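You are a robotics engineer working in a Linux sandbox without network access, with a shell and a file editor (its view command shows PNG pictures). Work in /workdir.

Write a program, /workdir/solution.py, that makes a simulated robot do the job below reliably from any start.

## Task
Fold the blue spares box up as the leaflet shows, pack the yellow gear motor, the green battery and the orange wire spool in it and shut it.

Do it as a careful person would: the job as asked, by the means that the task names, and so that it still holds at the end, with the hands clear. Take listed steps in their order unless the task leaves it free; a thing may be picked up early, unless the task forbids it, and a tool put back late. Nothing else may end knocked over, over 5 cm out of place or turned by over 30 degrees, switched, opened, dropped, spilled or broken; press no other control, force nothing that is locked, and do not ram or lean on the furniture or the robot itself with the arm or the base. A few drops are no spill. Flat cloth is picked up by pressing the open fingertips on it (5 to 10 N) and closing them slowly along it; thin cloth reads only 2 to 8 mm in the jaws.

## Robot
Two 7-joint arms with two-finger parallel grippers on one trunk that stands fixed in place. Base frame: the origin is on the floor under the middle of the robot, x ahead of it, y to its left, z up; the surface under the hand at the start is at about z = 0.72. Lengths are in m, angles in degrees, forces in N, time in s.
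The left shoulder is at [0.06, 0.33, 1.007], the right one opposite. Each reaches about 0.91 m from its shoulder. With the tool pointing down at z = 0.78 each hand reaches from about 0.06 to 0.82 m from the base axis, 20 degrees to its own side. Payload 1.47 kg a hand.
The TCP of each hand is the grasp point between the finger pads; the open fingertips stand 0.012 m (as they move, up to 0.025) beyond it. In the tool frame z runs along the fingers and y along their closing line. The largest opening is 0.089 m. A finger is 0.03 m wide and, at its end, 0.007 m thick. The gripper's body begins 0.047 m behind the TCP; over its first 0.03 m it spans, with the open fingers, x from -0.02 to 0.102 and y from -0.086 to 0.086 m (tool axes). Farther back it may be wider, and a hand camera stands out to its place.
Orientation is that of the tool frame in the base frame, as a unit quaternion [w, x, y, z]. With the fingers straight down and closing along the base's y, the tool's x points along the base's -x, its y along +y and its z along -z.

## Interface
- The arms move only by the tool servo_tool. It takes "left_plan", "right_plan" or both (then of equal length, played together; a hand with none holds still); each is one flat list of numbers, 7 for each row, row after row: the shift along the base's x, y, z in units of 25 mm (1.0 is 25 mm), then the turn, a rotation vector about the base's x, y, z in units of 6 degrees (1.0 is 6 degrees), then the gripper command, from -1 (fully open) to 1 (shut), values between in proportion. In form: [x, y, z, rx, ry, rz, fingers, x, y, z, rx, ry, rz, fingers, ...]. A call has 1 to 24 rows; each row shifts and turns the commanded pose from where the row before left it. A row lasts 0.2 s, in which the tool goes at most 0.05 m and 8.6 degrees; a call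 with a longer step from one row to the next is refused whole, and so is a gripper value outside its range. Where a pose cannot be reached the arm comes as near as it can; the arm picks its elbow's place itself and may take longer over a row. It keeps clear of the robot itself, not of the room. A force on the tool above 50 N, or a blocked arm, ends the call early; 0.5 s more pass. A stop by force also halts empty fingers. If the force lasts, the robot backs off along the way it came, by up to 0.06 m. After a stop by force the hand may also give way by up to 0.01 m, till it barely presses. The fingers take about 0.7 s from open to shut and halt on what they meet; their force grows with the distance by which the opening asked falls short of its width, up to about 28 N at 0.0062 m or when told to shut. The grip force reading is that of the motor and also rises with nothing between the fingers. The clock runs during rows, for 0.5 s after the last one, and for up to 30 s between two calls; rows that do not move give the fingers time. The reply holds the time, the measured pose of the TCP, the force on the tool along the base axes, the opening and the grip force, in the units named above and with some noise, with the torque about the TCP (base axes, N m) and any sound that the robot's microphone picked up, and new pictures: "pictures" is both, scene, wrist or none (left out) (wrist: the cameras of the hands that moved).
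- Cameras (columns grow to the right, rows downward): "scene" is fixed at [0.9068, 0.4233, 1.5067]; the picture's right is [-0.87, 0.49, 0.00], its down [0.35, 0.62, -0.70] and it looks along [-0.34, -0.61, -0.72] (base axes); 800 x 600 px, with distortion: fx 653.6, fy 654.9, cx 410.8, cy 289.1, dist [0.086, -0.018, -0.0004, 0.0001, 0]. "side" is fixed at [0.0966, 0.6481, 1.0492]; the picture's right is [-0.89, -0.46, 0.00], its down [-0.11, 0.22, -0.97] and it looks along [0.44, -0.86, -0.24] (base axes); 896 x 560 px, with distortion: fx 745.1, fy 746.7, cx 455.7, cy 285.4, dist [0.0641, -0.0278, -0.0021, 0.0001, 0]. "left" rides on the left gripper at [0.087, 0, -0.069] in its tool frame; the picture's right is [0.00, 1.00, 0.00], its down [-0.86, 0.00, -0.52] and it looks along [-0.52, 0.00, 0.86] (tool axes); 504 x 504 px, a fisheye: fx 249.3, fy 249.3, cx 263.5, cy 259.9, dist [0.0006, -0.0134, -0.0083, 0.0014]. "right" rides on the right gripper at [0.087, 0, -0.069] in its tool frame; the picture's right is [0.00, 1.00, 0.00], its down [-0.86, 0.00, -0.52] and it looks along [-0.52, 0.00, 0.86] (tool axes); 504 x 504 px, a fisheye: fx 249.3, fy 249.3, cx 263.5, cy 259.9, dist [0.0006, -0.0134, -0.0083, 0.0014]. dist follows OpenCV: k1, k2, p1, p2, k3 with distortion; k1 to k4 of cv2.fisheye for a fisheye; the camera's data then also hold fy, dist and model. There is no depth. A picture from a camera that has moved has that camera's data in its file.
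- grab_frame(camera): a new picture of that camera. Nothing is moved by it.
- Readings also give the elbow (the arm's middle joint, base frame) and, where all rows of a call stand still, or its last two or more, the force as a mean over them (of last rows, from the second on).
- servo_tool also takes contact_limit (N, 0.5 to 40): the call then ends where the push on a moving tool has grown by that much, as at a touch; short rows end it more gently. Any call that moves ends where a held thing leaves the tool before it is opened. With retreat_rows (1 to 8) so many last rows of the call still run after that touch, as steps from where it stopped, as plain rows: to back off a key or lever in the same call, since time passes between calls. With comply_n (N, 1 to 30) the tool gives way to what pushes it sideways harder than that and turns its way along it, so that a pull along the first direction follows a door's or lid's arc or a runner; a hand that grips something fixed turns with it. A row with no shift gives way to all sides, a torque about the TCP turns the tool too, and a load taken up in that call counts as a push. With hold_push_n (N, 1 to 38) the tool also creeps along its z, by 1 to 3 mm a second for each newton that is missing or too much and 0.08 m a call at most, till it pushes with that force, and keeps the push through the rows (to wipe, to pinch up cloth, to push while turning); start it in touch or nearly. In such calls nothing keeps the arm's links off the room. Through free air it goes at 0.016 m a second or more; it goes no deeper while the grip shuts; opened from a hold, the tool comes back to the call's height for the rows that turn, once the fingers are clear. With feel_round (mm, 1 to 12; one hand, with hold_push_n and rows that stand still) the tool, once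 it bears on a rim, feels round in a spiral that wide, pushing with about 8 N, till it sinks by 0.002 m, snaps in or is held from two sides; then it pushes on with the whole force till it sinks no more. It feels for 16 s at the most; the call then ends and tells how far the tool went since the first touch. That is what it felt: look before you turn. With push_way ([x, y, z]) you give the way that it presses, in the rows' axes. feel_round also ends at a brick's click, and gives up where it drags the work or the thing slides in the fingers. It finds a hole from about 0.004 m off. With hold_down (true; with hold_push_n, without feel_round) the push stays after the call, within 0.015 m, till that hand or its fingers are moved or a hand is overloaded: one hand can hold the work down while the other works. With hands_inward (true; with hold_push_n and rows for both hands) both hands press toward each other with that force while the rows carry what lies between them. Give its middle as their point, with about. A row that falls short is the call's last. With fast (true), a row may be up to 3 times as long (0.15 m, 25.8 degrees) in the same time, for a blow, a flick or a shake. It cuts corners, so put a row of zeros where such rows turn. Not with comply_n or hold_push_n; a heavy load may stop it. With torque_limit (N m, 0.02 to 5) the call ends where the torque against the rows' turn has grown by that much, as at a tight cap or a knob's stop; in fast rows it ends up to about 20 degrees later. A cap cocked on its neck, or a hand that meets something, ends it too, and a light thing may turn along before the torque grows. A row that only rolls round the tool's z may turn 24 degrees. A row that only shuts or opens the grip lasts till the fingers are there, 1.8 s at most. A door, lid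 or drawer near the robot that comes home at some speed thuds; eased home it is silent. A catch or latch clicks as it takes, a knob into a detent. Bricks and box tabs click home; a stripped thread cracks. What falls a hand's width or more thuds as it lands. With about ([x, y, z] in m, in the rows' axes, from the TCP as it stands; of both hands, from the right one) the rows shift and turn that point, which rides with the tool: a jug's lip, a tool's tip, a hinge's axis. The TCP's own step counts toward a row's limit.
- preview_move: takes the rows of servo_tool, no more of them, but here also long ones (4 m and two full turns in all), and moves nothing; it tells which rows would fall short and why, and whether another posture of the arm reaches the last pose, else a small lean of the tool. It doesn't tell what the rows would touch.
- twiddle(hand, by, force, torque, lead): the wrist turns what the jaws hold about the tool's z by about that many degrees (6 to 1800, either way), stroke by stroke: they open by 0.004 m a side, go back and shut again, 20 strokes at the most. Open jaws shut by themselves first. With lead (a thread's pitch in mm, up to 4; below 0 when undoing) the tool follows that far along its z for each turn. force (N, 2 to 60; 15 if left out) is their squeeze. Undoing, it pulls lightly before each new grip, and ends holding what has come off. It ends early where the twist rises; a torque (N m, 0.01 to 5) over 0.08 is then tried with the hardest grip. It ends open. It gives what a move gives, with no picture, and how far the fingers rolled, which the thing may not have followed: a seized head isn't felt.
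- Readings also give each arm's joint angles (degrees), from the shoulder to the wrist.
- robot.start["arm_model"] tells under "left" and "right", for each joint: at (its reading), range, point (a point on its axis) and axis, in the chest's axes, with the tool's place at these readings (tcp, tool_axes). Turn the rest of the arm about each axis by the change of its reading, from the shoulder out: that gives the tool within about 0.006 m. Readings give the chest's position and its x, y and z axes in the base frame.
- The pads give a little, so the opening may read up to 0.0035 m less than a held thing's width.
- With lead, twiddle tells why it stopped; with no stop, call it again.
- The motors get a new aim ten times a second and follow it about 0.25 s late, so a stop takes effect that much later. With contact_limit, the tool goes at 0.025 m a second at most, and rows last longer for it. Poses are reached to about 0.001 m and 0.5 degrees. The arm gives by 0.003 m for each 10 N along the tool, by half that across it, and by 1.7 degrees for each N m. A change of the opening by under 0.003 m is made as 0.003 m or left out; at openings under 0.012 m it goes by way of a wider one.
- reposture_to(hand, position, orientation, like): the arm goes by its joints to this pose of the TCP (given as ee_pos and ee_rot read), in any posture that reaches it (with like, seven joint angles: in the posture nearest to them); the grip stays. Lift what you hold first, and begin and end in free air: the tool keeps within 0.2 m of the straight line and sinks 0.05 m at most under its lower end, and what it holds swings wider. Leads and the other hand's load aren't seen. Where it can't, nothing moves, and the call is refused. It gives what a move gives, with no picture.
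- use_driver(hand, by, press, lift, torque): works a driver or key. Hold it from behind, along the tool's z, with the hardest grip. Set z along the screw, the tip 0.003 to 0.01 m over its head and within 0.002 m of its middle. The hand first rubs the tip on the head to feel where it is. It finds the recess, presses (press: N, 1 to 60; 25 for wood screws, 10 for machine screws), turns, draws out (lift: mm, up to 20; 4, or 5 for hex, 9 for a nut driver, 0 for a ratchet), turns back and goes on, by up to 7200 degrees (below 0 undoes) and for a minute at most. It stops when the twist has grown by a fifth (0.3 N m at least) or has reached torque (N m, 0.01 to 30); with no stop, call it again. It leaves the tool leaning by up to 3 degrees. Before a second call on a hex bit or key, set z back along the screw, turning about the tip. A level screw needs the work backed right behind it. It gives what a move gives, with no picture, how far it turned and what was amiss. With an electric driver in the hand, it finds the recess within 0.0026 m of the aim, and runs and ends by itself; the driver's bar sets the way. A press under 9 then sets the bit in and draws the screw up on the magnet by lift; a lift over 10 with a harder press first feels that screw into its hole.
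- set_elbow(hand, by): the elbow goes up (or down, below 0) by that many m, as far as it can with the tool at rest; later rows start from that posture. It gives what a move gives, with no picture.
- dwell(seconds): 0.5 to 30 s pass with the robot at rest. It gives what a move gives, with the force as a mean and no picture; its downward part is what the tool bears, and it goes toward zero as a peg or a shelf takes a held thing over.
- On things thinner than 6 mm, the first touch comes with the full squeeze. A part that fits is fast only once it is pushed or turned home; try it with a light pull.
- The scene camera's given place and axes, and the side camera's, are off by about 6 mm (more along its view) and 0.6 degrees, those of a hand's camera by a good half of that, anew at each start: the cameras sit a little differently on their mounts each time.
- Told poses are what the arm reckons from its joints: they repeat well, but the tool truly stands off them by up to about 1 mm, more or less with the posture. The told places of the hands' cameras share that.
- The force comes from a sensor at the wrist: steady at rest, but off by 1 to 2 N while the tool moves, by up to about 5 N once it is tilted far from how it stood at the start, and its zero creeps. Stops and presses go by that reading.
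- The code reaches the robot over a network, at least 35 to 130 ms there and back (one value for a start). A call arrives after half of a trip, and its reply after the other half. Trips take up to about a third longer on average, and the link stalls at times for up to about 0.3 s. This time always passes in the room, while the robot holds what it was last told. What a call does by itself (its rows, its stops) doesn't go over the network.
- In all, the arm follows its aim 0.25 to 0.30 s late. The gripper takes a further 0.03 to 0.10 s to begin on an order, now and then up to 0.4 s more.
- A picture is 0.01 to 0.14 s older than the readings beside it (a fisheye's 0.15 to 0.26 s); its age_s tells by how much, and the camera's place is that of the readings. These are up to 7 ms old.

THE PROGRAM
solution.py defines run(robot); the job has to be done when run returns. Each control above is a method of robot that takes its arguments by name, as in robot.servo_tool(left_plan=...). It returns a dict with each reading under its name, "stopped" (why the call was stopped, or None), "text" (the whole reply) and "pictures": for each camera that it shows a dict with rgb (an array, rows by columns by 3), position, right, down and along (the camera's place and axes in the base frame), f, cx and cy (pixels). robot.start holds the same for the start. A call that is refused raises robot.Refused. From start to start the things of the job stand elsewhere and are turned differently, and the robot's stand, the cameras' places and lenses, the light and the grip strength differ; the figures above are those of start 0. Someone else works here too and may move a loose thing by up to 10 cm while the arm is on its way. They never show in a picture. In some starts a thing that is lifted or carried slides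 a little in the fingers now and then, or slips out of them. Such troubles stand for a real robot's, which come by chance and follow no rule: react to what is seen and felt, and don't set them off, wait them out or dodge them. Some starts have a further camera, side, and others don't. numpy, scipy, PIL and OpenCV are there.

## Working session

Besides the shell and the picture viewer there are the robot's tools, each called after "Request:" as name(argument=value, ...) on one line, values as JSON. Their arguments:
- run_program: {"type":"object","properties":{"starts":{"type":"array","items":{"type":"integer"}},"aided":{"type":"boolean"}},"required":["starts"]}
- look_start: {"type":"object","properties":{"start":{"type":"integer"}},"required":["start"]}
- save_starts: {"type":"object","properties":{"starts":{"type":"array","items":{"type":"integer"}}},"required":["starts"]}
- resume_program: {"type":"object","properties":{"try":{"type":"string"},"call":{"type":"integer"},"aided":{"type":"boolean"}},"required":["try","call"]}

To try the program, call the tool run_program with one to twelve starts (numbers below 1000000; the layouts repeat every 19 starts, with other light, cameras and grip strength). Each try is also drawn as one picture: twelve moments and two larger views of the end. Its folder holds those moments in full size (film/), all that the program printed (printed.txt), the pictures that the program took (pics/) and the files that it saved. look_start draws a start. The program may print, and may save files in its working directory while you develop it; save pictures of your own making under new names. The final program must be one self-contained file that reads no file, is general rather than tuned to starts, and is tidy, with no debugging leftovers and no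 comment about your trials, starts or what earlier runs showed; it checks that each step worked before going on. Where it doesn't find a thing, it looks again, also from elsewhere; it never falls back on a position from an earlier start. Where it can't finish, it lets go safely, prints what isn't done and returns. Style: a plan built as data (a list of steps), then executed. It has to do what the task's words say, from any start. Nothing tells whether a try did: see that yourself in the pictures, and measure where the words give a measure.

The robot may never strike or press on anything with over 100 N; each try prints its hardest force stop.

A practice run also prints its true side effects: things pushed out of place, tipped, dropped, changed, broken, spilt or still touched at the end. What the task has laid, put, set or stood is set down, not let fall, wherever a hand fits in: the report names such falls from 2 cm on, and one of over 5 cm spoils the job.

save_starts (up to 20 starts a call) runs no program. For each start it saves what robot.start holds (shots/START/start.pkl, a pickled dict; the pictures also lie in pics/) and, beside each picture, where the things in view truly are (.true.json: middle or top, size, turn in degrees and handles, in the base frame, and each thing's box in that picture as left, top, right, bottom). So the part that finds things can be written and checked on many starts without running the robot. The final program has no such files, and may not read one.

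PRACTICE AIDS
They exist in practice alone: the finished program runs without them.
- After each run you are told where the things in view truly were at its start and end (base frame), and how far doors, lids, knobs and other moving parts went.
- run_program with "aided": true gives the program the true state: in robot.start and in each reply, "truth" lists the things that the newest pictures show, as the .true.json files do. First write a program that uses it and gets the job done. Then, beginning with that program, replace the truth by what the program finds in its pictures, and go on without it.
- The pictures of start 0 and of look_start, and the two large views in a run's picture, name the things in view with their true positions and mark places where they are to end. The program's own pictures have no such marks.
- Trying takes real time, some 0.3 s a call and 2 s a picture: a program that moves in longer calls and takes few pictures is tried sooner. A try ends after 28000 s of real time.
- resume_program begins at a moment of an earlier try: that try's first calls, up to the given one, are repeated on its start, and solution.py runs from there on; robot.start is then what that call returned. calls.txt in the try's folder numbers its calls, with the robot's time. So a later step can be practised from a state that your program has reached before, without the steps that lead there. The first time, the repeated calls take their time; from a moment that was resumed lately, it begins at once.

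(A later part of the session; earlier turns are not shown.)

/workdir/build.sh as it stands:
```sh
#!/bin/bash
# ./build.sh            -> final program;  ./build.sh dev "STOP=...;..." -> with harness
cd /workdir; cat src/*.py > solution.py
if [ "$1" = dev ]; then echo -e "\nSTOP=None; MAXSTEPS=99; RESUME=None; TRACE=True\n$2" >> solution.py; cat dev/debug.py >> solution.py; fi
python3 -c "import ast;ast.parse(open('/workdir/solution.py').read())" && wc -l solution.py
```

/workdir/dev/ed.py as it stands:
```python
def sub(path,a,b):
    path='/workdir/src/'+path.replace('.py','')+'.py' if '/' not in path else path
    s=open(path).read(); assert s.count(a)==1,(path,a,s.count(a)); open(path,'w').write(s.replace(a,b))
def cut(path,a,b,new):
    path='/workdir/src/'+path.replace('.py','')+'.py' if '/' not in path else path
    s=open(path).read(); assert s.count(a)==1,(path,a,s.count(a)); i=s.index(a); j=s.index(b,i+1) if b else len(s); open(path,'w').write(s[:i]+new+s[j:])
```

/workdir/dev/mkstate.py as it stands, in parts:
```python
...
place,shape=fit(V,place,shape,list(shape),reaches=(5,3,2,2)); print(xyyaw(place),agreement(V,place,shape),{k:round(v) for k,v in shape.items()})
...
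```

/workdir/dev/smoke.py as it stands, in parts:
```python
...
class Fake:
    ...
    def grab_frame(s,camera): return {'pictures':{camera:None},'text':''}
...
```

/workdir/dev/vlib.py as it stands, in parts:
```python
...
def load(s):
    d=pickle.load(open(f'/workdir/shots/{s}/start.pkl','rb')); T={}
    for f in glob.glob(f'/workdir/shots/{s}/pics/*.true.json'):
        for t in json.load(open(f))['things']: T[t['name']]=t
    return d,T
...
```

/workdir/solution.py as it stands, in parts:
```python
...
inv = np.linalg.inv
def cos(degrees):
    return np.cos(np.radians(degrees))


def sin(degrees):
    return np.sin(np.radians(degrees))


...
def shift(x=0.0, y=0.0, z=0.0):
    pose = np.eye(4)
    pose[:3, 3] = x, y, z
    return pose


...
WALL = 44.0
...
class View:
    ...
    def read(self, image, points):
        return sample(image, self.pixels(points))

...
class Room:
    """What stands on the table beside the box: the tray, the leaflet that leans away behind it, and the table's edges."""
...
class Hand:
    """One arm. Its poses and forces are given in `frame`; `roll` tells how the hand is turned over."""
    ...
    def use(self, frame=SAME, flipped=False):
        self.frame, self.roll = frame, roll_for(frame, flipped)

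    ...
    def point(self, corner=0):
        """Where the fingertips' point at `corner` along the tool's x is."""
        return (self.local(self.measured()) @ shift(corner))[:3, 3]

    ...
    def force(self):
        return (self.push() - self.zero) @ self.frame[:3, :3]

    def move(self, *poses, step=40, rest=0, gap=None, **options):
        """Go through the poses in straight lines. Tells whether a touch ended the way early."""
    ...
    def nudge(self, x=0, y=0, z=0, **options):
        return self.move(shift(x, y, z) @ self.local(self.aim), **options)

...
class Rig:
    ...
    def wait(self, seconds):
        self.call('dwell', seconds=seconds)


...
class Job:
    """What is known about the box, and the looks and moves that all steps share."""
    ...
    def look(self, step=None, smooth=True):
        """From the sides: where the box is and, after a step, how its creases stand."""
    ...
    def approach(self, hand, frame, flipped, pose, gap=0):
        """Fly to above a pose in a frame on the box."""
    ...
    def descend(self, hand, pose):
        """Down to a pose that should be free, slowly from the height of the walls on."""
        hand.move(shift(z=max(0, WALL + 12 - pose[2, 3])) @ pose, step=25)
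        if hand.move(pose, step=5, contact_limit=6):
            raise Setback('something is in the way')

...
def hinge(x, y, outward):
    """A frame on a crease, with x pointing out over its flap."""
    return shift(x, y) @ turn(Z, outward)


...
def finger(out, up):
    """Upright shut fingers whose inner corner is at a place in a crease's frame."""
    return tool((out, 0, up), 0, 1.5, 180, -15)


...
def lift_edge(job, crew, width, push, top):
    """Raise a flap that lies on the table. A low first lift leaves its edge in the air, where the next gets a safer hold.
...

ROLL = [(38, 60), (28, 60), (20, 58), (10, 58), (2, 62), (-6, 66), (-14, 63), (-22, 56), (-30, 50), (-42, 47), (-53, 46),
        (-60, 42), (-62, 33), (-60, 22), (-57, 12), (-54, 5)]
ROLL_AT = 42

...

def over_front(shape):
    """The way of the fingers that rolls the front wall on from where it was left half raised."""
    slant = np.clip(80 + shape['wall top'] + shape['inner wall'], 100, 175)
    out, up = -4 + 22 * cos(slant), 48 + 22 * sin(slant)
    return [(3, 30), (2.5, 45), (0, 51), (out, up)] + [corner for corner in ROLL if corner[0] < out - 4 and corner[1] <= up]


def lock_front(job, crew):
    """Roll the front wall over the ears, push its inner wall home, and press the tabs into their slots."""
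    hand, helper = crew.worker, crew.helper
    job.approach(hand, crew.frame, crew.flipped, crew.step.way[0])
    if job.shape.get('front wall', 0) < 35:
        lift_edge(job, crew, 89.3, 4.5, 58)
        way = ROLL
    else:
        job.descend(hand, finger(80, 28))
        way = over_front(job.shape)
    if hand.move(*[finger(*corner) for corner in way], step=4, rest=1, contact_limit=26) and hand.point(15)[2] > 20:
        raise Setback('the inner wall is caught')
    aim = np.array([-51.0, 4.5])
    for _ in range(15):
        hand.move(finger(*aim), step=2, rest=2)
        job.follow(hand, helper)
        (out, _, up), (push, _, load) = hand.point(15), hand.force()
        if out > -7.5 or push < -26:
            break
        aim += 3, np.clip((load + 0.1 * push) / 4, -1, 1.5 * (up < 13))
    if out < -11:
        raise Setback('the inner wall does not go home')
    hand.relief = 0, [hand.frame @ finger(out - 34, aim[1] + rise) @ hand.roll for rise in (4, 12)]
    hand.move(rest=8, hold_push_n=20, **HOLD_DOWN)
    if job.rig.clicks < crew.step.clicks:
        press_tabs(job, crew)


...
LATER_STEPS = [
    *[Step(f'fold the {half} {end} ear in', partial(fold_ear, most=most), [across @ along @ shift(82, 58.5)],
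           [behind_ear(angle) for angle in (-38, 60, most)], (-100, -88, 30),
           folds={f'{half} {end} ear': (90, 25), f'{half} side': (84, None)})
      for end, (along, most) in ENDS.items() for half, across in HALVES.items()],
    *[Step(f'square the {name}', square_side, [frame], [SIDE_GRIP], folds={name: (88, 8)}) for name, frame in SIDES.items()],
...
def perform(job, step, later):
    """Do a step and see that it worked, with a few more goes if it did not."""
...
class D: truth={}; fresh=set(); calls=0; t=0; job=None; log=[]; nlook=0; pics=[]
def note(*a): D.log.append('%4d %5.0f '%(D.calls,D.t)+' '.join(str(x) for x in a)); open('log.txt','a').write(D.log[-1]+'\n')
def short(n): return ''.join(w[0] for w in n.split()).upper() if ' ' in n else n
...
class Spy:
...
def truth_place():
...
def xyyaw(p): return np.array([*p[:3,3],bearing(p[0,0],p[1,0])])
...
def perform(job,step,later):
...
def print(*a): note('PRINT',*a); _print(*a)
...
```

```bash
cd /workdir; d=$(ls -d runs/*_start110 | tail -1); cut -c1-230 $d/log.txt; head -110 $d/trace.txt | cut -c1-100
```

```text
   0   492 resume 062_start110 294
 294   492 STEP roll the front wall over and lock it
 297   497   over left [148   0] [  0  11   3 122  20  69 120]
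 304   508   crew right   merit [0.6] [ 0.4 -0.4 -0.9]  hold F [-0.  -1.2 35.9]
 353   591    >> heard: click, click
 364   607   look [442.4 195.4 720.   -4.5] err[-0.2  0.3  0.  -0.3] [612   1] RS 90/91? RFE 91/90 RBE 89/96? LS 90/91 LFE 92/90 LBE 89/96? FW 88/89 WT 85/82 IW 95/97
 364   607 STEP fold the back wall up
 364   607 END real 174
296 497.2 l 2 c-[-86.7  38.8 110.4] c+[-107.9   17.6  110.3] F[-0.5  0.4 -0.5] g0.0 
298 498.5 l 3 c-[-86.4  39.2  55.1] c+[-107.6   18.    55.1] F[0.1 0.  0.3] g0.0 
299 500.9 l 9 c-[-87.2  39.5  11.8] c+[-108.4   18.3   11.7] F[-0.1 -0.3  0.5] g0.0 
300 502.5 l 7 c-[-87.4  39.3   5.4] c+[-108.5   18.1    5.3] F[-0.3 -0.2  1.6] g0.0 STOP
301 504.0 l 4 c-[-87.5  39.6   3.9] c+[-108.8   18.4    3.8] F[-1.  -2.9 11.9] g0.0 
302 505.4 l 4 c-[-87.5  39.7   3.4] c+[-108.7   18.5    3.4] F[-0.2 -5.7 27.3] g0.0 
303 506.8 l 4 c-[-87.4  39.8   3.4] c+[-108.7   18.6    3.3] F[ 0.4 -3.3 35.5] g0.0 
304 508.2 l 4 c-[-87.5  39.9   3.5] c+[-108.7   18.7    3.3] F[-0.  -1.2 35.9] g0.0 
306 513.0 r 2 c-[ 97.7   0.2 109.8] c+[127.6   0.1 110.6] F[-0.4 -0.1  0.1] g0.0 
307 514.2 r 3 c-[97.4  0.3 56.1] c+[127.4   0.2  56.9] F[-0.1  0.3 -0.1] g0.0 
308 516.8 r 10 c-[96.8  0.   6.7] c+[126.8   0.1   7.5] F[ 0.1 -0.1  0.1] g0.0 
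309 517.9 r 2 c-[97.1  0.4  6.8] c+[127.1   0.3   7.6] F[ 0.1 -0.1  0.1] g0.0 
310 519.4 r 6 c-[97.6 -0.1 -0.3] c+[127.5  -0.1   0.5] F[-0.3 -0.1  0. ] g0.0 STOP
311 520.8 r 4 c-[92.  -0.1  0.3] c+[122.   -0.2   1.1] F[ 0.1  0.1 -0.1] g0.0 
312 522.2 r 4 c-[90.4  0.7 -0. ] c+[120.4   0.6   0.9] F[ 4.6 -1.2  3.7] g0.0 
313 523.6 r 4 c-[90.4  0.7 -0. ] c+[120.4   0.5   1.1] F[ 7.9 -0.2  3.5] g0.0 
314 525.0 r 4 c-[89.4  0.5  1.3] c+[119.4   0.4   2.4] F[ 6.4  0.9 -0.2] g0.0 
315 526.6 r 5 c-[89.3  0.6  3.7] c+[119.3   0.4   4.9] F[ 8.1 -0.2 -0.3] g0.0 
316 528.0 r 4 c-[88.2  0.7 12.9] c+[118.2   0.6  14. ] F[ 5.8  1.1 -0.3] g0.0 
317 529.4 r 4 c-[86.6  0.6 21. ] c+[116.6   0.5  22. ] F[5.5 0.9 0. ] g0.0 
318 530.8 r 4 c-[84.2  0.4 28.7] c+[114.2   0.3  29.7] F[ 4.5  1.  -0.2] g0.0 
319 532.2 r 4 c-[81.   0.4 36.3] c+[111.    0.4  37.3] F[4.2 0.4 0. ] g0.0 
320 533.6 r 4 c-[76.8  0.6 43.8] c+[106.8   0.5  44.8] F[4.2 0.1 0.1] g0.0 
321 535.0 r 4 c-[72.5  0.5 50.9] c+[102.4   0.5  51.9] F[ 5.1 -0.6  1.4] g0.0 
322 537.2 r 8 c-[96.2  0.   0.8] c+[126.1  -0.    1.6] F[-0.   0.1 -0.1] g0.0 
323 539.4 r 4 c-[91.5  0.2  0.2] c+[121.5   0.3   1. ] F[ 0.2 -0.2  1. ] g0.0 
324 540.8 r 4 c-[89.3  1.  -0. ] c+[119.3   1.    0.8] F[ 3.5 -0.4  3.3] g0.0 
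325 542.2 r 4 c-[89.3  1.1 -0.1] c+[119.3   1.    0.9] F[ 8.5 -1.1  6.1] g0.0 
326 543.6 r 4 c-[89.4  1.1  0.2] c+[119.4   0.9   1.3] F[5.9 0.7 0.1] g0.0 
327 545.2 r 5 c-[89.3  1.1  2. ] c+[119.2   0.9   3.2] F[ 9.1 -0.4  0.3] g0.0 
328 546.6 r 4 c-[88.   1.1 10.5] c+[118.    0.9  11.7] F[ 6.4 -0.2  0.4] g0.0 
329 548.0 r 4 c-[85.9  1.2 19.5] c+[115.9   1.1  20.7] F[ 7.8 -0.6  1.1] g0.0 
330 549.4 r 4 c-[83.1  1.2 27.2] c+[113.1   1.1  28.2] F[ 6.4 -1.   1. ] g0.0 
331 550.8 r 4 c-[79.2  1.4 35.3] c+[109.2   1.3  36.3] F[ 5.6 -0.2  1.4] g0.0 
332 552.1 r 4 c-[74.5  1.1 42.4] c+[104.5   1.   43.4] F[ 5.8 -1.   1.3] g0.0 
333 553.5 r 4 c-[69.6  1.3 48.8] c+[99.5  1.2 49.8] F[ 5.7 -0.6  1.9] g0.0 
334 554.9 r 4 c-[63.7  1.4 55.1] c+[93.7  1.2 56.1] F[5.2 0.3 2. ] g0.0 
335 556.3 r 4 c-[56.7  1.8 61.4] c+[86.7  1.6 62.2] F[4.  0.5 2.1] g0.0 
336 557.7 r 4 c-[49.5  1.7 65.4] c+[79.4  1.6 66.2] F[3.2 0.2 1.7] g0.0 
337 563.1 r 24 c-[-18.5   1.2  58.5] c+[11.5  1.1 59.5] F[5.9 0.  2.5] g0.0 
338 568.5 r 24 c-[-59.6   0.2  10.8] c+[-29.7   0.3  11.4] F[-2.3  0.6  4. ] g0.0 
339 569.5 r 2 c-[-57.6  -0.6   5.7] c+[-27.6  -0.6   6.3] F[-2.6  0.3  2.6] g0.0 
340 570.9 r 4 c-[-55.8  -0.3   5. ] c+[-25.8  -0.3   5.6] F[-5.   0.5  1.3] g0.0 
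341 572.3 r 4 c-[-53.5  -0.8   6.1] c+[-23.5  -0.7   6.7] F[-5.3 -0.1  2.8] g0.0 
342 573.7 r 4 c-[-52.6  -1.1   6.5] c+[-22.6  -0.9   6.7] F[-11.3   2.2  -1.3] g0.0 
343 575.1 r 4 c-[-51.9  -0.8   6.7] c+[-21.9  -0.5   6.9] F[-13.7   2.   -1.4] g0.0 
344 576.5 r 4 c-[-51.   -1.1   8.1] c+[-21.   -0.8   8.1] F[-16.1   2.7  -0.7] g0.0 
345 578.1 r 5 c-[-48.1  -1.3   8.4] c+[-18.1  -1.    8.4] F[-15.8   1.7   1.9] g0.0 
346 579.7 r 5 c-[-46.1  -1.1   9. ] c+[-16.1  -0.8   9. ] F[-16.    1.6   1.3] g0.0 
347 581.1 r 4 c-[-43.1  -1.4   9.2] c+[-13.1  -1.1   9.1] F[-16.3   2.5   0.9] g0.0 
348 582.5 r 4 c-[-39.8  -1.4   9.3] c+[-9.8 -1.1  9.3] F[-16.1   1.3   2.9] g0.0 
349 583.9 r 4 c-[-37.4  -1.3   8.8] c+[-7.4 -1.   8.8] F[-17.1   1.4   1.9] g0.0 
350 585.3 r 4 c-[-36.4  -1.5   8.9] c+[-6.4 -1.1  8.9] F[-22.5   4.2  -1.7] g0.0 
351 586.9 r 5 c-[-35.9  -1.6   8.9] c+[-5.9 -1.2  8.7] F[-25.3   3.5  -1.8] g0.0 
352 588.5 r 5 c-[-34.9  -1.2   9.1] c+[-4.9 -0.6  8.9] F[-28.9   5.1  -1.9] g0.0 
353 590.7 r 8 c-[-37.1  -0.9   2.7] c+[-7.1 -0.5  2.5] F[-19.7  -0.9  15.4] g0.0 
354 592.1 r 4 c-[396.9 170.5 722.2] c+[393.9 140.7 722.8] F[-3.  -7.9 15.2] g0.0 
355 593.7 r 5 c-[395.7 171.3 823.1] c+[392.7 141.5 823.9] F[ 0.3 -0.  -0.1] g0.0 
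356 594.7 l 2 c-[442.  221.6 725. ] c+[423.1 244.9 725.1] F[-0.8 -0.3  3.6] g0.0 
357 596.2 l 5 c-[442.6 222.6 829.5] c+[423.7 245.9 829.6] F[0.2 0.  0. ] g0.0 
359 601.3 r 2 c-[396.6 171.6 829.4] c+[393.6 141.8 830.2] F[ 0.3  0.3 -0.2] g0.0 
```

```bash
cd /workdir && for s in 20 24 27; do echo == $s; awk '/STEP roll/{p=1} /STEP fold the back/{p=0} p' runs/057_start$s/log.txt | cut -c1-210 | sed 's/[RL]S [0-9].* FW/FW/' ; done; cat dev/ed.py
```

```text
== 20
 310   517 STEP roll the front wall over and lock it
 310   517   slide ((0, 'right', 0), 22, array([413.6, 167.9, 720.3,   4.1]), array([ 0.8,  1. ,  0.4,  0.7, -0. ,  0.4,  1. ,  1. ,  1. ,  1. ,  0.8])) 3.6s
 313   525   over right [144  16] [ 65  42   0  74   0  62 135]
 326   545   look [414.7 167.3 720.3   4.2] err[ 1.5 -0.   0.3 -0.2] [755   0] LS 91/90 LFE 90/88 LBE 92/95? RS 90/90? RFE 92/87 RBE 91/97?
 329   551   over left [143   1] [  3   3   1 134  26  63 128]
 336   562   crew right   merit [0.8] [ 0.4 -0.4 -0.9]  hold F [-0.2 -1.2 35.9]
 394   653   look [416.6 161.  720.3   8.2] err[1.2 0.8 0.3 0.3] [608   3] FW 90/89 WT 86/80 IW 95/99
 394   653 PRINT roll the front wall over and lock it: the inner wall does not go home
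 397   658   over left [138   7] [  5  -7   1 150  48  40 -23]
 404   669   crew right  mirror merit [0.8] [ 0.5 -0.  -0.9]  hold F [ 0.8  0.8 35.5]
 405   672    >> heard: click, click
 428   711   look [416.7 161.3 720.3   8.1] err[1.3 0.9 0.3 0.1] [624   2] FW 90/89 WT 86/83 IW 95/96
== 24
 277   462 STEP roll the front wall over and lock it
 277   462   slide ((0, 'left', 0), 12, array([473.7, 159.2, 719.9, -16.7]), array([0.4, 0.9, 0.9, 0.8, 0.3, 0.8, 0.9, 1. , 0.8, 1. , 0.3])) 1.8s
 281   470   over left [143  34] [ 28  13   1 120   0  46  13]
 293   489   look [473.8 157.5 719.9 -17. ] err[ 1.1 -1.1 -0.1  0.1] [629  45] LS 89/90? LFE 87/87 LBE 90/94 RS 88/90 RFE 93/91 RBE 98/98?
 296   495   over left [145   0] [  9  21  -1 109  18  75 117]
 303   506   crew right   merit [0.4] [ 0.4 -0.4 -0.9]  hold F [ 0.4 -0.7 35.6]
 361   601   look [475.2 152.7 719.9 -12.7] err[ 0.8 -1.1 -0.1  0. ] [570  60] FW 94/89 WT 30/80 IW 59/99
 361   601 PRINT roll the front wall over and lock it: the inner wall does not go home
 364   608   over left [138   0] [  9  20  -1 110  20  74 120]
 371   619    >> heard: click, click
 371   619   crew right   merit [0.6] [ 0.4 -0.4 -0.9]  hold F [ 0.7  0.1 34.5]
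 401   674   look [475.  151.4 719.9 -11.7] err[ 0.1 -1.2 -0.1 -0.2] [587  39] FW 90/89 WT 85/83 IW 95/96
== 27
 310   520 STEP roll the front wall over and lock it
 310   520   slide ((0, 'right', 0), 20, array([445.8, 160.5, 720. ,  -2.7]), array([ 0.8,  1. ,  0.6,  0.5, -0. ,  0.6,  1. ,  1. ,  0.9,  1. ,  0.5])) 4.0s
 313   528   over right [152  18] [ 66  47  -1  66   0  66 128]
 326   548   look [447.  161.1 720.   -3.2] err[ 0.9 -0.1  0.  -0.4] [582   3] LS 90/90 LFE 90/90 LBE 91/96? RS 89/90? RFE 86/89 RBE 89/98?
 329   554   over left [144   0] [  5  12   0 122  23  67 125]
 336   565   crew right   merit [0.8] [ 0.4 -0.3 -0.9]  hold F [ 0.1  0.2 35.1]
 394   656   look [448.7 154.7 720.    0.4] err[ 0.9 -0.5  0.   0.2] [608   1] FW 90/90 WT 55/70 IW 29/107
 394   656 PRINT roll the front wall over and lock it: the inner wall does not go home
 397   664   over left [169   1] [  6  11   0 124  25  66 127]
 404   675   crew right   merit [0.8] [ 0.4 -0.4 -0.9]  hold F [ 0.6 -1.7 35.7]
 419   707    >> heard: click, click
 429   721   look [449.2 155.2 720.    0.5] err[ 0.9  0.4  0.  -0.1] [536   2] FW 87/89 WT 86/82 IW 95/97
def sub(path,a,b):
    path='/workdir/src/'+path.replace('.py','')+'.py' if '/' not in path else path
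    s=open(path).read(); assert s.count(a)==1,(path,a,s.count(a)); open(path,'w').write(s.replace(a,b))
def cut(path,a,b,new):
    path='/workdir/src/'+path.replace('.py','')+'.py' if '/' not in path else path
    s=open(path).read(); assert s.count(a)==1,(path,a,s.count(a)); i=s.index(a); j=s.index(b,i+1) if b else len(s); open(path,'w').write(s[:i]+new+s[j:])
```

```bash
cd /workdir && cat > dev/e40.py <<'EOF'

def run(robot):
    spy=Spy(robot); job=Job(spy); st=pickle.load(open('/workdir/runs/062_start110/state_294.pkl','rb')); job.place=st['place']
    def tell(tag):
        for c in job.cameras: spy.grab_frame(camera=c)
        p=truth_place()
        note(tag,p is not None and xyyaw(inv(job.place)@p),{short(n):D.truth[n]['now'] for n in D.fresh if 'now' in D.truth[n]},[(h.side,h.point(-15),h.force()) for h in job.hands.values()])
    for h in job.hands.values(): h.gap=0; h.use(job.place@hinge(-ROLL_AT,-61.5,-90))
    tell('start'); hand=job.hands['right']
    for c in ROLL[:9]:
        hand.move(finger(*c),step=4); tell(c)
EOF
./build.sh dev "" && cat dev/e40.py >> solution.py
```

```text
1645 solution.py
```

Request:
resume_program(try="062_start110", call=348, aided=true)

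```text
start 110: the program ran to its end; ended at 589 s after 39 calls; force stops 0; side effects: spares is still touched; picture: runs/065_start110/film.png
truly, at the start (base frame, m): blue spares box middle [0.517, 0.193, 0.721], turned 99.0 degrees; yellow gear motor middle [0.497, -0.051, 0.735], turned -41.0 degrees; blue spares box inside top [0.515, 0.193, 0.723], turned 99.0 degrees; green battery middle [0.561, -0.109, 0.733], turned -131.0 degrees; orange wire spool middle [0.626, -0.167, 0.738], turned -131.0 degrees; picking tray middle [0.562, -0.111, 0.724], turned -131.0 degrees; blue spares box back wall middle [0.436, 0.181, 0.721], turned to -0.0 degrees (shut 90.0, open 0.0); blue spares box lid middle [0.36, 0.169, 0.721], turned to -0.0 degrees (shut 90.0, open 0.0); blue spares box right back ear middle [0.421, 0.282, 0.721], turned to 0.0 degrees (shut 90.0, open 0.0); blue spares box right lid wing middle [0.343, 0.26, 0.721], turned to 0.0 degrees (shut 90.0, open 0.0); blue spares box left back ear middle [0.452, 0.08, 0.721], turned to 0.0 degrees (shut 90.0, open 0.0); blue spares box left lid wing middle [0.371, 0.078, 0.721], turned to 0.0 degrees (shut 90.0, open 0.0); blue spares box right side middle [0.502, 0.294, 0.721], turned to 0.0 degrees (shut 90.0, open 0.0); blue spares box lid flap middle [0.288, 0.159, 0.721], turned to -0.0 degrees (shut 90.0, open 0.0); blue spares box left side middle [0.532, 0.092, 0.721], turned to -0.0 degrees (shut 90.0, open 0.0); blue spares box front wall middle [0.599, 0.205, 0.721], turned to -0.0 degrees (shut 90.0, open 0.0)
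truly, at the end (base frame, m): blue spares box middle [0.443, 0.197, 0.721], turned -6.0 degrees; yellow gear motor middle [0.497, -0.051, 0.735], turned -41.0 degrees; blue spares box inside top [0.443, 0.199, 0.723], turned -6.0 degrees; green battery middle [0.561, -0.109, 0.733], turned -131.0 degrees; orange wire spool middle [0.626, -0.167, 0.738], turned -131.0 degrees; blue spares box back wall middle [0.452, 0.279, 0.721], turned to 0.3 degrees (shut 90.0, open 0.0); blue spares box left back ear middle [0.391, 0.259, 0.742], turned to 96.5 degrees (shut 90.0, open 0.0); blue spares box left front ear middle [0.382, 0.146, 0.742], turned to 91.3 degrees (shut 90.0, open 0.0); blue spares box right back ear middle [0.507, 0.247, 0.742], turned to 95.6 degrees (shut 90.0, open 0.0); blue spares box left side middle [0.362, 0.206, 0.742], turned to 89.7 degrees (shut 90.0, open 0.0); blue spares box front wall middle [0.435, 0.116, 0.727], turned to 16.3 degrees (shut 90.0, open 0.0); blue spares box inner wall middle [0.432, 0.085, 0.757], turned to 0.6 degrees (shut 90.0, open 0.0); blue spares box wall top middle [0.433, 0.095, 0.736], turned to 47.2 degrees (shut 90.0, open 0.0); blue spares box right side middle [0.524, 0.189, 0.742], turned to 89.9 degrees (shut 90.0, open 0.0); blue spares box right front ear middle [0.493, 0.133, 0.742], turned to 87.3 degrees (shut 90.0, open 0.0); blue spares box lid middle [0.459, 0.356, 0.722], turned to -0.1 degrees (shut 90.0, open 0.0)
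truly, parts that move: blue spares box back wall turns from 90 (shut) to 0 (open) degrees: -0 at the start, -0 to 0.3 on the way, 0.3 at the end; blue spares box lid turns from 90 (shut) to 0 (open) degrees: -0 at the start, -0.1 to -0 on the way, -0.1 at the end; blue spares box right back ear turns from 90 (shut) to 0 (open) degrees: 0 at the start, 0 to 95.7 on the way, 95.6 at the end; blue spares box right lid wing turns from 90 (shut) to 0 (open) degrees: 0 at the start, 0 to 0.4 on the way, 0.4 at the end; blue spares box left back ear turns from 90 (shut) to 0 (open) degrees: 0 at the start, 0 to 96.6 on the way, 96.5 at the end; blue spares box left lid wing turns from 90 (shut) to 0 (open) degrees: 0 at the start, 0 to 0 on the way, 0 at the end; blue spares box right side turns from 90 (shut) to 0 (open) degrees: 0 at the start, 0 to 89.9 on the way, 89.9 at the end; blue spares box lid flap turns from 90 (shut) to 0 (open) degrees: -0 at the start, -0 to -0 on the way, -0 at the end
```

```bash
cd /workdir; d=$(ls -d runs/*_start110 | tail -1); cut -c1-400 $d/log.txt | sed 's/array//g'
```

```text
   3   576 start [ 0.2  1.1  0.  -0.1] {'lid': -0.1, 'LBE': 96.5, 'WT': 17.3, 'LFE': 91.4, 'LS': 89.7, 'FW': 38.0, 'RFE': 87.3, 'IW': 13.4, 'RBE': 95.6, 'RS': 89.9, 'BW': 0.3} [('left', ([-87.9,  39.2,   3.3]), ([-2.4, -0.2, 35.7])), ('right', ([51.9,  1.8, 68.6]), ([ 5.2, -0.8,  4.4]))]
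   7   577 (38, 60) [ 0.2  1.1  0.  -0.1] {'lid': -0.1, 'LBE': 96.5, 'WT': 64.3, 'LFE': 91.4, 'LS': 89.7, 'FW': 19.9, 'RFE': 87.3, 'IW': 11.5, 'RBE': 95.6, 'RS': 89.9, 'BW': 0.3} [('left', ([-87.8,  39.2,   3.4]), ([-2.3, -0. , 35.3])), ('right', ([36. ,  0.3, 60.9]), ([2.3, 0.8, 3.3]))]
  11   579 (28, 60) [ 0.2  1.1  0.  -0.1] {'lid': -0.1, 'LBE': 96.5, 'WT': 75.0, 'LFE': 91.4, 'LS': 89.7, 'FW': 21.4, 'RFE': 87.3, 'IW': 11.0, 'RBE': 95.6, 'RS': 89.9, 'BW': 0.3} [('left', ([-87.8,  39.2,   3.4]), ([-2.2, -0.1, 36. ])), ('right', ([25.9,  0.3, 60.7]), ([1.6, 1.3, 3. ]))]
  15   580 (20, 58) [ 0.2  1.1  0.  -0.1] {'lid': -0.1, 'LBE': 96.5, 'LFE': 91.4, 'WT': 82.9, 'LS': 89.7, 'FW': 25.2, 'RFE': 87.3, 'IW': 10.2, 'RBE': 95.6, 'RS': 89.9, 'BW': 0.3} [('left', ([-87.9,  39.2,   3.3]), ([-2.3, -0.1, 36. ])), ('right', ([18.2,  0.1, 58.4]), ([ 1.6, -0.7,  2. ]))]
  19   582 (10, 58) [ 0.2  1.1  0.  -0.1] {'lid': -0.1, 'LBE': 96.5, 'LFE': 91.3, 'WT': 88.3, 'LS': 89.7, 'FW': 32.0, 'RFE': 87.3, 'IW': 9.9, 'RBE': 95.6, 'RS': 89.9, 'BW': 0.3} [('left', ([-87.8,  39.2,   3.4]), ([-2.4, -0.1, 35.8])), ('right', ([ 8. ,  0.4, 57.7]), ([ 1.9, -0.2,  1.4]))]
  23   583 (2, 62) [ 0.2  1.1  0.  -0.1] {'lid': -0.1, 'LBE': 96.5, 'LFE': 91.3, 'WT': 87.9, 'LS': 89.7, 'FW': 38.4, 'RFE': 87.3, 'IW': 8.5, 'RBE': 95.6, 'RS': 89.9, 'BW': 0.3} [('left', ([-87.8,  39.2,   3.4]), ([-2.4, -0.4, 35.9])), ('right', ([ 1. ,  0.4, 60.9]), ([2.1, 0.5, 0.1]))]
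  27   585 (-6, 66) [ 0.2  1.1  0.  -0.1] {'lid': -0.1, 'LBE': 96.5, 'LFE': 91.3, 'WT': 47.2, 'LS': 89.7, 'FW': 16.3, 'RFE': 87.3, 'IW': 0.6, 'RBE': 95.6, 'RS': 89.9, 'BW': 0.3} [('left', ([-87.8,  39.2,   3.4]), ([-2.2, -0.3, 35.9])), ('right', ([-8.5, -0.1, 64.9]), ([ 0. , -0.4,  0. ]))]
  31   586 (-14, 63) [ 0.2  1.1  0.  -0.1] {'lid': -0.1, 'LBE': 96.5, 'LFE': 91.3, 'WT': 47.2, 'LS': 89.7, 'FW': 16.3, 'RFE': 87.3, 'IW': 0.6, 'RBE': 95.6, 'RS': 89.9, 'BW': 0.3} [('left', ([-87.8,  39.2,   3.4]), ([-2. , -0.2, 35.7])), ('right', ([-16.8,   0.7,  62.3]), ([-0.1,  0.1,  0.2]))]
  35   587 (-22, 56) [ 0.2  1.1  0.  -0.1] {'lid': -0.1, 'LBE': 96.5, 'LFE': 91.3, 'WT': 47.2, 'LS': 89.7, 'FW': 16.3, 'RFE': 87.3, 'IW': 0.6, 'RBE': 95.6, 'RS': 89.9, 'BW': 0.3} [('left', ([-87.9,  39.3,   3.4]), ([-2.1, -0.2, 35.8])), ('right', ([-24.2,   0.6,  55.3]), ([-0.6, -0.2,  0.3]))]
  39   589 (-30, 50) [ 0.2  1.1  0.  -0.1] {'lid': -0.1, 'LBE': 96.5, 'LFE': 91.3, 'WT': 47.2, 'LS': 89.7, 'FW': 16.3, 'RFE': 87.3, 'IW': 0.6, 'RBE': 95.6, 'RS': 89.9, 'BW': 0.3} [('left', ([-87.9,  39.3,   3.4]), ([-1.8, -0.2, 35.9])), ('right', ([-33.2,   0.5,  49.4]), ([-0.3, -0.1,  0.3]))]
```

```bash
cd /workdir && python3 - <<'EOF'
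exec(open('/workdir/dev/ed.py').read())
sub('g_folding','''ROLL = [(38, 60), (28, 60), (20, 58), (10, 58), (2, 62), (-6, 66), (-14, 63), (-22, 56), (-30, 50), (-42, 47), (-53, 46),
        (-60, 42), (-62, 33), (-60, 22), (-57, 12), (-54, 5)]
''','''ROLL = [(-14, 63), (-22, 56), (-30, 50), (-42, 47), (-53, 46), (-60, 42), (-62, 33), (-60, 22), (-57, 12), (-54, 5)]
''')
cut('g_folding','def over_front(shape):','    if hand.move(*[finger(*corner) for corner in way]','''def over_front(angle, kink):
    """The way of the fingers that rolls the front wall over from an angle, with its inner wall bent on by `kink`.

    They keep well below the flap's edge and rise with it till the wall is upright.
    """
    angles = np.linspace(min(angle, 88), 88, 10)
    crease = WALL * np.array([cos(angles), sin(angles)])
    edge = crease + WALL * np.array([cos(angles + kink), sin(angles + kink)])
    heights = max(4, crease[1, 0] - 8) + np.maximum.accumulate(edge[1]) - edge[1, 0]
    upright = [*zip(np.maximum(crease[0], edge[0]) + 1.5, np.minimum(heights, 35))]
    slant = np.clip(80 + kink, 100, 175)
    out, up = -4 + 22 * cos(slant), 48 + 22 * sin(slant)
    return upright + [(2.5, 45), (0, 51), (out, up)] + [corner for corner in ROLL if corner[0] < out - 4 and corner[1] <= up]


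def lock_front(job, crew):
    """Roll the front wall over the ears, push its inner wall home, and press the tabs into their slots."""
    hand, helper = crew.worker, crew.helper
    job.approach(hand, crew.frame, crew.flipped, crew.step.way[0])
    angle, *kinks = (job.shape.get(name, 0) for name in crew.step.folds)
    if angle + sum(kinks) / 2 < 15:
        lift_edge(job, crew, 89.3, 4.5, 48)
        job.rig.wait(3)
        angle = max(angle, 16)
    way = over_front(angle, sum(kinks))
    job.descend(hand, finger(97, way[0][1]))
''')
sub('g_folding','''        if out > -7.5 or push < -26:
            break
''','''        if push < -26 or out > (-7.5 if push < -5 else -3):
            break
''')
sub('g_folding','''    if out < -11:
        raise''','''    if out < -11 or push > -5:
        raise''')
EOF
cat > dev/e41.py <<'EOF'

# spy on the front flap: true angles along the roll (dev only)
_move=Hand.move
def spymove(s,*poses,**k):
    if k.get('contact_limit')!=26 or not WATCH: return _move(s,*poses,**k)
    def tell():
        for c in D.job.cameras: D.job.rig.robot.grab_frame(camera=c)
        note('   ',s.point(-15)[::2],'F',s.force()[::2],[D.truth[n]['now'] for n in ('front wall','wall top','inner wall')])
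    tell()
    for i in range(0,12,2):
        if _move(s,*poses[i:i+2],step=4,contact_limit=26): return True
        tell()
    return _move(s,*poses[12:],**k)
Hand.move=spymove
EOF
./build.sh dev "RESUME=[('062_start110',294)]; MAXSTEPS=1; WATCH=True" && cat dev/e41.py >> solution.py && python3 - <<'EOF'
exec(open('/workdir/dev/vlib.py').read())
for a in ((16,0),(16,48),(26,52),(50,25),(89,170)): print(a,[(round(x),round(z)) for x,z in over_front(*a)])
EOF
```

```text
1653 solution.py
(16, 0) [(86, 4), (82, 16), (76, 27), (69, 35), (60, 35), (51, 35), (40, 35), (29, 35), (17, 35), (5, 35), (2, 45), (0, 51), (-8, 70), (-14, 63), (-22, 56), (-30, 50), (-42, 47), (-53, 46), (-60, 42), (-62, 33), (-60, 22), (-57, 12), (-54, 5)]
(16, 48) [(63, 4), (55, 12), (46, 19), (37, 25), (31, 29), (26, 32), (21, 33), (15, 33), (9, 33), (3, 33), (2, 45), (0, 51), (-18, 65), (-22, 56), (-30, 50), (-42, 47), (-53, 46), (-60, 42), (-62, 33), (-60, 22), (-57, 12), (-54, 5)]
(26, 52) [(50, 11), (42, 17), (35, 21), (32, 24), (28, 27), (23, 28), (18, 28), (13, 28), (8, 28), (3, 28), (2, 45), (0, 51), (-19, 64), (-30, 50), (-42, 47), (-53, 46), (-60, 42), (-62, 33), (-60, 22), (-57, 12), (-54, 5)]
(50, 25) [(41, 26), (35, 28), (30, 31), (23, 33), (19, 34), (16, 35), (13, 35), (9, 35), (6, 35), (3, 35), (2, 45), (0, 51), (-10, 69), (-14, 63), (-22, 56), (-30, 50), (-42, 47), (-53, 46), (-60, 42), (-62, 33), (-60, 22), (-57, 12), (-54, 5)]
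(89, 170) [(3, 35), (3, 35), (3, 35), (3, 35), (3, 35), (3, 35), (3, 35), (3, 35), (3, 35), (3, 35), (2, 45), (0, 51), (-26, 50), (-42, 47), (-53, 46), (-60, 42), (-62, 33), (-60, 22), (-57, 12), (-54, 5)]
```

Request:
resume_program(try="062_start110", call=294, aided=true)

```text
start 110: the program ran to its end; ended at 620 s after 97 calls; force stops 0; side effects: none; picture: runs/066_start110/film.png
truly, at the start (base frame, m): blue spares box middle [0.517, 0.193, 0.721], turned 99.0 degrees; yellow gear motor middle [0.497, -0.051, 0.735], turned -41.0 degrees; blue spares box inside top [0.515, 0.193, 0.723], turned 99.0 degrees; green battery middle [0.561, -0.109, 0.733], turned -131.0 degrees; orange wire spool middle [0.626, -0.167, 0.738], turned -131.0 degrees; picking tray middle [0.562, -0.111, 0.724], turned -131.0 degrees; blue spares box back wall middle [0.436, 0.181, 0.721], turned to -0.0 degrees (shut 90.0, open 0.0); blue spares box lid middle [0.36, 0.169, 0.721], turned to -0.0 degrees (shut 90.0, open 0.0); blue spares box right back ear middle [0.421, 0.282, 0.721], turned to 0.0 degrees (shut 90.0, open 0.0); blue spares box right lid wing middle [0.343, 0.26, 0.721], turned to 0.0 degrees (shut 90.0, open 0.0); blue spares box left back ear middle [0.452, 0.08, 0.721], turned to 0.0 degrees (shut 90.0, open 0.0); blue spares box left lid wing middle [0.371, 0.078, 0.721], turned to 0.0 degrees (shut 90.0, open 0.0); blue spares box right side middle [0.502, 0.294, 0.721], turned to 0.0 degrees (shut 90.0, open 0.0); blue spares box lid flap middle [0.288, 0.159, 0.721], turned to -0.0 degrees (shut 90.0, open 0.0); blue spares box left side middle [0.532, 0.092, 0.721], turned to -0.0 degrees (shut 90.0, open 0.0);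 blue spares box front wall middle [0.599, 0.205, 0.721], turned to -0.0 degrees (shut 90.0, open 0.0)
truly, at the end (base frame, m): blue spares box middle [0.443, 0.195, 0.721], turned -5.0 degrees; yellow gear motor middle [0.497, -0.051, 0.735], turned -41.0 degrees; blue spares box inside top [0.443, 0.197, 0.723], turned -5.0 degrees; green battery middle [0.561, -0.109, 0.733], turned -131.0 degrees; orange wire spool middle [0.626, -0.167, 0.738], turned -131.0 degrees; picking tray middle [0.562, -0.111, 0.724], turned -131.0 degrees; blue spares box lid flap middle [0.461, 0.426, 0.722], turned to -0.0 degrees (shut 90.0, open 0.0); blue spares box wall top middle [0.438, 0.137, 0.763], turned to 82.2 degrees (shut 90.0, open 0.0); blue spares box front wall middle [0.438, 0.134, 0.742], turned to 89.3 degrees (shut 90.0, open 0.0); blue spares box inner wall middle [0.438, 0.141, 0.743], turned to 96.7 degrees (shut 90.0, open 0.0); blue spares box right front ear middle [0.494, 0.133, 0.742], turned to 89.5 degrees (shut 90.0, open 0.0); blue spares box left front ear middle [0.382, 0.142, 0.742], turned to 89.5 degrees (shut 90.0, open 0.0); blue spares box left lid wing middle [0.364, 0.364, 0.722], turned to 0.0 degrees (shut 90.0, open 0.0); blue spares box lid middle [0.455, 0.354, 0.722], turned to -0.0 degrees (shut 90.0, open 0.0); blue spares box right lid wing middle [0.547, 0.349, 0.722], turned to 0.3 degrees (shut 90.0, open 0.0); blue spares box right side middle [0.524, 0.189, 0.742], turned to 90.0 degrees (shut 90.0, open 0.0)
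truly, parts that move: blue spares box back wall turns from 90 (shut) to 0 (open) degrees: -0 at the start, -0 to 0.4 on the way, 0 at the end; blue spares box lid turns from 90 (shut) to 0 (open) degrees: -0 at the start, -0.3 to -0 on the way, -0 at the end; blue spares box right back ear turns from 90 (shut) to 0 (open) degrees: 0 at the start, 0 to 95.7 on the way, 95.6 at the end; blue spares box right lid wing turns from 90 (shut) to 0 (open) degrees: 0 at the start, 0 to 0.4 on the way, 0.3 at the end; blue spares box left back ear turns from 90 (shut) to 0 (open) degrees: 0 at the start, 0 to 96.6 on the way, 96.4 at the end; blue spares box left lid wing turns from 90 (shut) to 0 (open) degrees: 0 at the start, 0 to 0 on the way, 0 at the end; blue spares box right side turns from 90 (shut) to 0 (open) degrees: 0 at the start, 0 to 90.1 on the way, 90 at the end; blue spares box lid flap turns from 90 (shut) to 0 (open) degrees: -0 at the start, -0 to -0 on the way, -0 at the end
```

```bash
cd /workdir; d=$(ls -d runs/*_start110 | tail -1); cut -c1-230 $d/log.txt; awk '$3=="r"' $d/trace.txt | cut -c1-100 | tail -n +6
```

```text
   0   492 resume 062_start110 294
 294   492 STEP roll the front wall over and lock it
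 297   497   over left [145   0] [  0  12   3 122  20  70 120]
 304   508   crew right   merit [0.6] [ 0.4 -0.4 -0.9]  hold F [-0.3 -1.8 36.6]
 341   563     [97.1  2.7] F [-0.2 -0. ] [12.0, 0.1, 0.3]
 345   565     [84.5 14.1] F [3.6 0.5] [18.6, 1.5, 1.1]
 349   568     [73.6 34.1] F [9.2 4.9] [25.1, 9.8, 9.0]
 353   570     [52.7 35.8] F [5.5 4.4] [40.5, 13.8, 12.7]
 357   572     [29.6 34.5] F [2.5 0.9] [55.2, 22.1, 8.6]
 361   574     [ 7.  33.6] F [3.2 2. ] [81.7, 10.5, 1.5]
 365   576     [ 1.3 49.3] F [ 2.1 -1.1] [87.4, 10.2, 1.3]
 380   604    >> heard: click, click
 391   620   look [442.3 195.9 720.   -4.8] err[-0.6  0.6  0.  -0.4] [603   1] RS 90/90 RFE 91/90 RBE 89/96? LS 90/90? LFE 92/90 LBE 89/96? FW 88/89 WT 85/82 IW 95/97
 391   620 STEP fold the back wall up
 391   620 END real 256
311 520.7 r 4 c-[92.2  0.6 -0.1] c+[122.2   0.5   0.8] F[-0.  -0.   0.5] g0.0 
312 522.1 r 4 c-[90.2  1.  -0.3] c+[120.2   0.9   0.7] F[2.  0.1 2.5] g0.0 
313 523.5 r 4 c-[90.2  0.9 -0.2] c+[120.2   0.8   0.9] F[6.9 0.6 3.7] g0.0 
314 524.6 r 3 c-[90.1  0.9 -0.2] c+[120.1   0.7   1.1] F[10.8 -0.6  6. ] g0.0 
315 526.0 r 4 c-[89.6  0.7  1. ] c+[119.6   0.5   2.3] F[6.7 1.8 0. ] g0.0 
316 527.6 r 5 c-[89.4  0.6  3.3] c+[119.4   0.5   4.6] F[ 8.3  0.8 -0.2] g0.0 
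317 529.0 r 4 c-[88.7  0.4 12.7] c+[118.6   0.3  13.9] F[ 4.8  2.  -0.2] g0.0 
318 530.4 r 4 c-[86.7  0.4 21.2] c+[116.7   0.3  22.3] F[ 4.3  1.8 -0.5] g0.0 
319 531.8 r 4 c-[84.4  0.5 29. ] c+[114.4   0.5  30.1] F[4.9 1.1 0.1] g0.0 
320 533.2 r 4 c-[80.9  0.5 36.6] c+[110.9   0.4  37.7] F[ 4.2  0.7 -0.3] g0.0 
321 534.6 r 4 c-[77.4  0.4 43.3] c+[107.4   0.4  44.5] F[4.5 0.5 0.1] g0.0 
322 536.4 r 6 c-[98.1  0.4  1. ] c+[128.1   0.3   1.9] F[-0.2  0.1  0.1] g0.0 
323 538.7 r 4 c-[92.9 -0.2 -0. ] c+[122.9  -0.2   0.9] F[0.5 0.2 1.4] g0.0 
324 540.1 r 4 c-[90.   0.5 -0.2] c+[119.9   0.4   0.7] F[1.4 0.1 2.1] g0.0 
325 541.5 r 4 c-[89.8  0.5 -0.2] c+[119.7   0.5   0.9] F[ 5.5 -0.   4.5] g0.0 
326 542.7 r 3 c-[89.7  0.5 -0.2] c+[119.7   0.4   1.1] F[10.1 -0.9  5.6] g0.0 
327 544.1 r 4 c-[89.8  0.3  0.5] c+[119.7   0.2   1.8] F[ 6.6  0.6 -0.1] g0.0 
328 545.7 r 5 c-[89.6  0.4  3.1] c+[119.5   0.3   4.5] F[ 9.4 -0.1  0.1] g0.0 
329 547.1 r 4 c-[88.3  0.4 11.3] c+[118.2   0.4  12.6] F[ 7.8 -0.6  0.4] g0.0 
330 548.5 r 4 c-[86.5  0.2 20. ] c+[116.5   0.2  21.3] F[ 7.4 -0.4  0.9] g0.0 
331 549.9 r 4 c-[83.3  0.4 28.3] c+[113.3   0.4  29.5] F[6.4 0.3 0.9] g0.0 
332 551.2 r 4 c-[79.8  0.4 36.1] c+[109.8   0.4  37.2] F[ 5.4 -0.1  0.9] g0.0 
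333 552.6 r 4 c-[75.7  0.4 42.6] c+[105.7   0.4  43.8] F[ 6.  -1.2  1.6] g0.0 
334 554.0 r 4 c-[70.7  0.5 49.7] c+[100.7   0.5  50.8] F[ 5.6 -0.2  1.6] g0.0 
335 555.4 r 4 c-[64.   1.4 56.5] c+[94.   1.4 57.6] F[3.7 0.6 1. ] g0.0 
337 560.2 r 2 c-[97.3  0.8 54.2] c+[127.3   0.8  55.1] F[-0.   0.3  0.2] g0.0 
338 563.1 r 11 c-[97.1  0.3  2.7] c+[127.1   0.3   3.6] F[-0.2  0.2 -0. ] g0.0 
342 565.3 r 7 c-[84.5  1.  14.1] c+[114.5   1.   15.1] F[ 3.6 -0.1  0.5] g0.0 
346 567.6 r 7 c-[73.6  0.8 34.1] c+[103.5   0.8  35.2] F[ 9.2 -1.4  4.9] g0.0 
350 569.6 r 6 c-[52.7  1.9 35.8] c+[82.7  1.8 36.6] F[5.5 0.2 4.4] g0.0 
354 571.6 r 6 c-[29.6  1.  34.5] c+[59.6  0.9 35.3] F[2.5 0.9 0.9] g0.0 
358 573.9 r 7 c-[ 7.   1.  33.6] c+[36.9  1.  34.5] F[3.2 0.5 2. ] g0.0 
362 575.7 r 5 c-[ 1.3  0.7 49.3] c+[31.2  0.7 50.2] F[ 2.1  0.4 -1.1] g0.0 
366 581.3 r 24 c-[-57.2   0.9  43.4] c+[-27.2   0.9  44.2] F[1.5 0.3 2.7] g0.0 
367 584.5 r 13 c-[-56.    0.3   6.8] c+[-26.    0.3   7.5] F[-2.3  0.4  3.8] g0.0 
368 585.9 r 4 c-[-54.9   0.1   6.6] c+[-24.9   0.2   7.1] F[-5.5  1.4  2.8] g0.0 
369 587.3 r 4 c-[-53.1  -0.3   7.2] c+[-23.1  -0.2   7.6] F[-7.4  1.3  1.6] g0.0 
370 588.7 r 4 c-[-52.3  -0.5   8. ] c+[-22.3  -0.3   8.2] F[-12.1   1.8  -0.8] g0.0 
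371 590.1 r 4 c-[-51.3  -0.9   8.8] c+[-21.3  -0.7   8.9] F[-15.1   2.5  -0.9] g0.0 
372 591.5 r 4 c-[-50.2  -0.9   9.2] c+[-20.2  -0.6   9.1] F[-17.6   2.6  -0.3] g0.0 
373 593.1 r 5 c-[-46.9  -1.1   9.7] c+[-16.9  -0.9   9.7] F[-16.9   2.1   1.9] g0.0 
374 594.7 r 5 c-[-44.4  -1.3  10.1] c+[-14.4  -1.1  10. ] F[-17.    1.4   1.5] g0.0 
375 596.1 r 4 c-[-41.9  -1.1  10.1] c+[-11.9  -0.9   9.9] F[-17.1   1.8   2.4] g0.0 
376 597.5 r 4 c-[-37.5  -1.2  10. ] c+[-7.5 -1.  10.1] F[-15.8   1.5   2.4] g0.0 
377 598.9 r 4 c-[-37.2  -1.3   9.7] c+[-7.2 -1.   9.7] F[-21.7   3.2  -0.2] g0.0 
378 600.4 r 4 c-[-35.7  -1.5   9.7] c+[-5.8 -1.2  9.5] F[-24.4   4.2  -1.9] g0.0 
379 602.0 r 5 c-[-35.3  -1.3   9.9] c+[-5.3 -0.9  9.7] F[-28.5   4.2  -2. ] g0.0 
380 604.2 r 8 c-[-37.7  -0.5   2.5] c+[-7.7 -0.2  2.4] F[-18.9  -1.   15.1] g0.0 
381 605.6 r 4 c-[397.6 170.4 722.1] c+[394.7 140.6 722.7] F[-2.8 -5.5 14.1] g0.0 
382 607.2 r 5 c-[397.3 169.2 822.1] c+[394.2 139.3 822.9] F[ 0.2 -0.2 -0. ] g0.0 
386 614.9 r 2 c-[397.5 170.  830.4] c+[394.4 140.1 831.2] F[0.2 0.1 0.1] g0.0 
```

```bash
cd /workdir && python3 - <<'EOF'
exec(open('/workdir/dev/ed.py').read())
sub('g_folding','89.3, 4.5, 48)','89.3, 4.5, 55)')
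sub('g_folding','angle = max(angle, 16)','angle = max(angle, 14)')
EOF
cat > dev/e42.py <<'EOF'

def run(robot):
    spy=Spy(robot); job=Job(spy); d='/workdir/runs/062_start110/'; st=pickle.load(open(d+'state_294.pkl','rb'))
    for k,c in st.pop('cameras').items(): vars(job.cameras[k]).update(c)
    names=st.pop('plan'); parts=st.pop('parts'); vars(job).update(st); job.room=Room.__new__(Room)
    vars(job.room).update(pickle.loads(zlib.decompress(open(d+'room.pkl','rb').read()))); job.room.to_tall=np.float32(job.room.to_tall); job.room.parts=parts
    plan=[s for s in LATER_STEPS if s.name in names]; D.count=0
    for h in job.hands.values(): h.gap=0; h.use(job.place@hinge(-ROLL_AT,-61.5,-90))
    hand=job.hands['right']; job.hands['left'].relief=0,[shift(z=15)@job.hands['left'].aim]
    try:
        hand.move(*[finger(*c) for c in SPOIL],step=4,rest=8)
        hand.nudge(z=70,step=10)
        job.look(plan[0],smooth=False)
        perform(job,plan[0],plan[1:])
    except Exception: note(traceback.format_exc())
EOF
./build.sh dev "WATCH=True; SPOIL=[(38, 60), (28, 60), (20, 58), (10, 58), (2, 62), (-6, 66), (-14, 63)]" && cat dev/e41.py dev/e42.py >> solution.py
```

```text
1653 solution.py
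```

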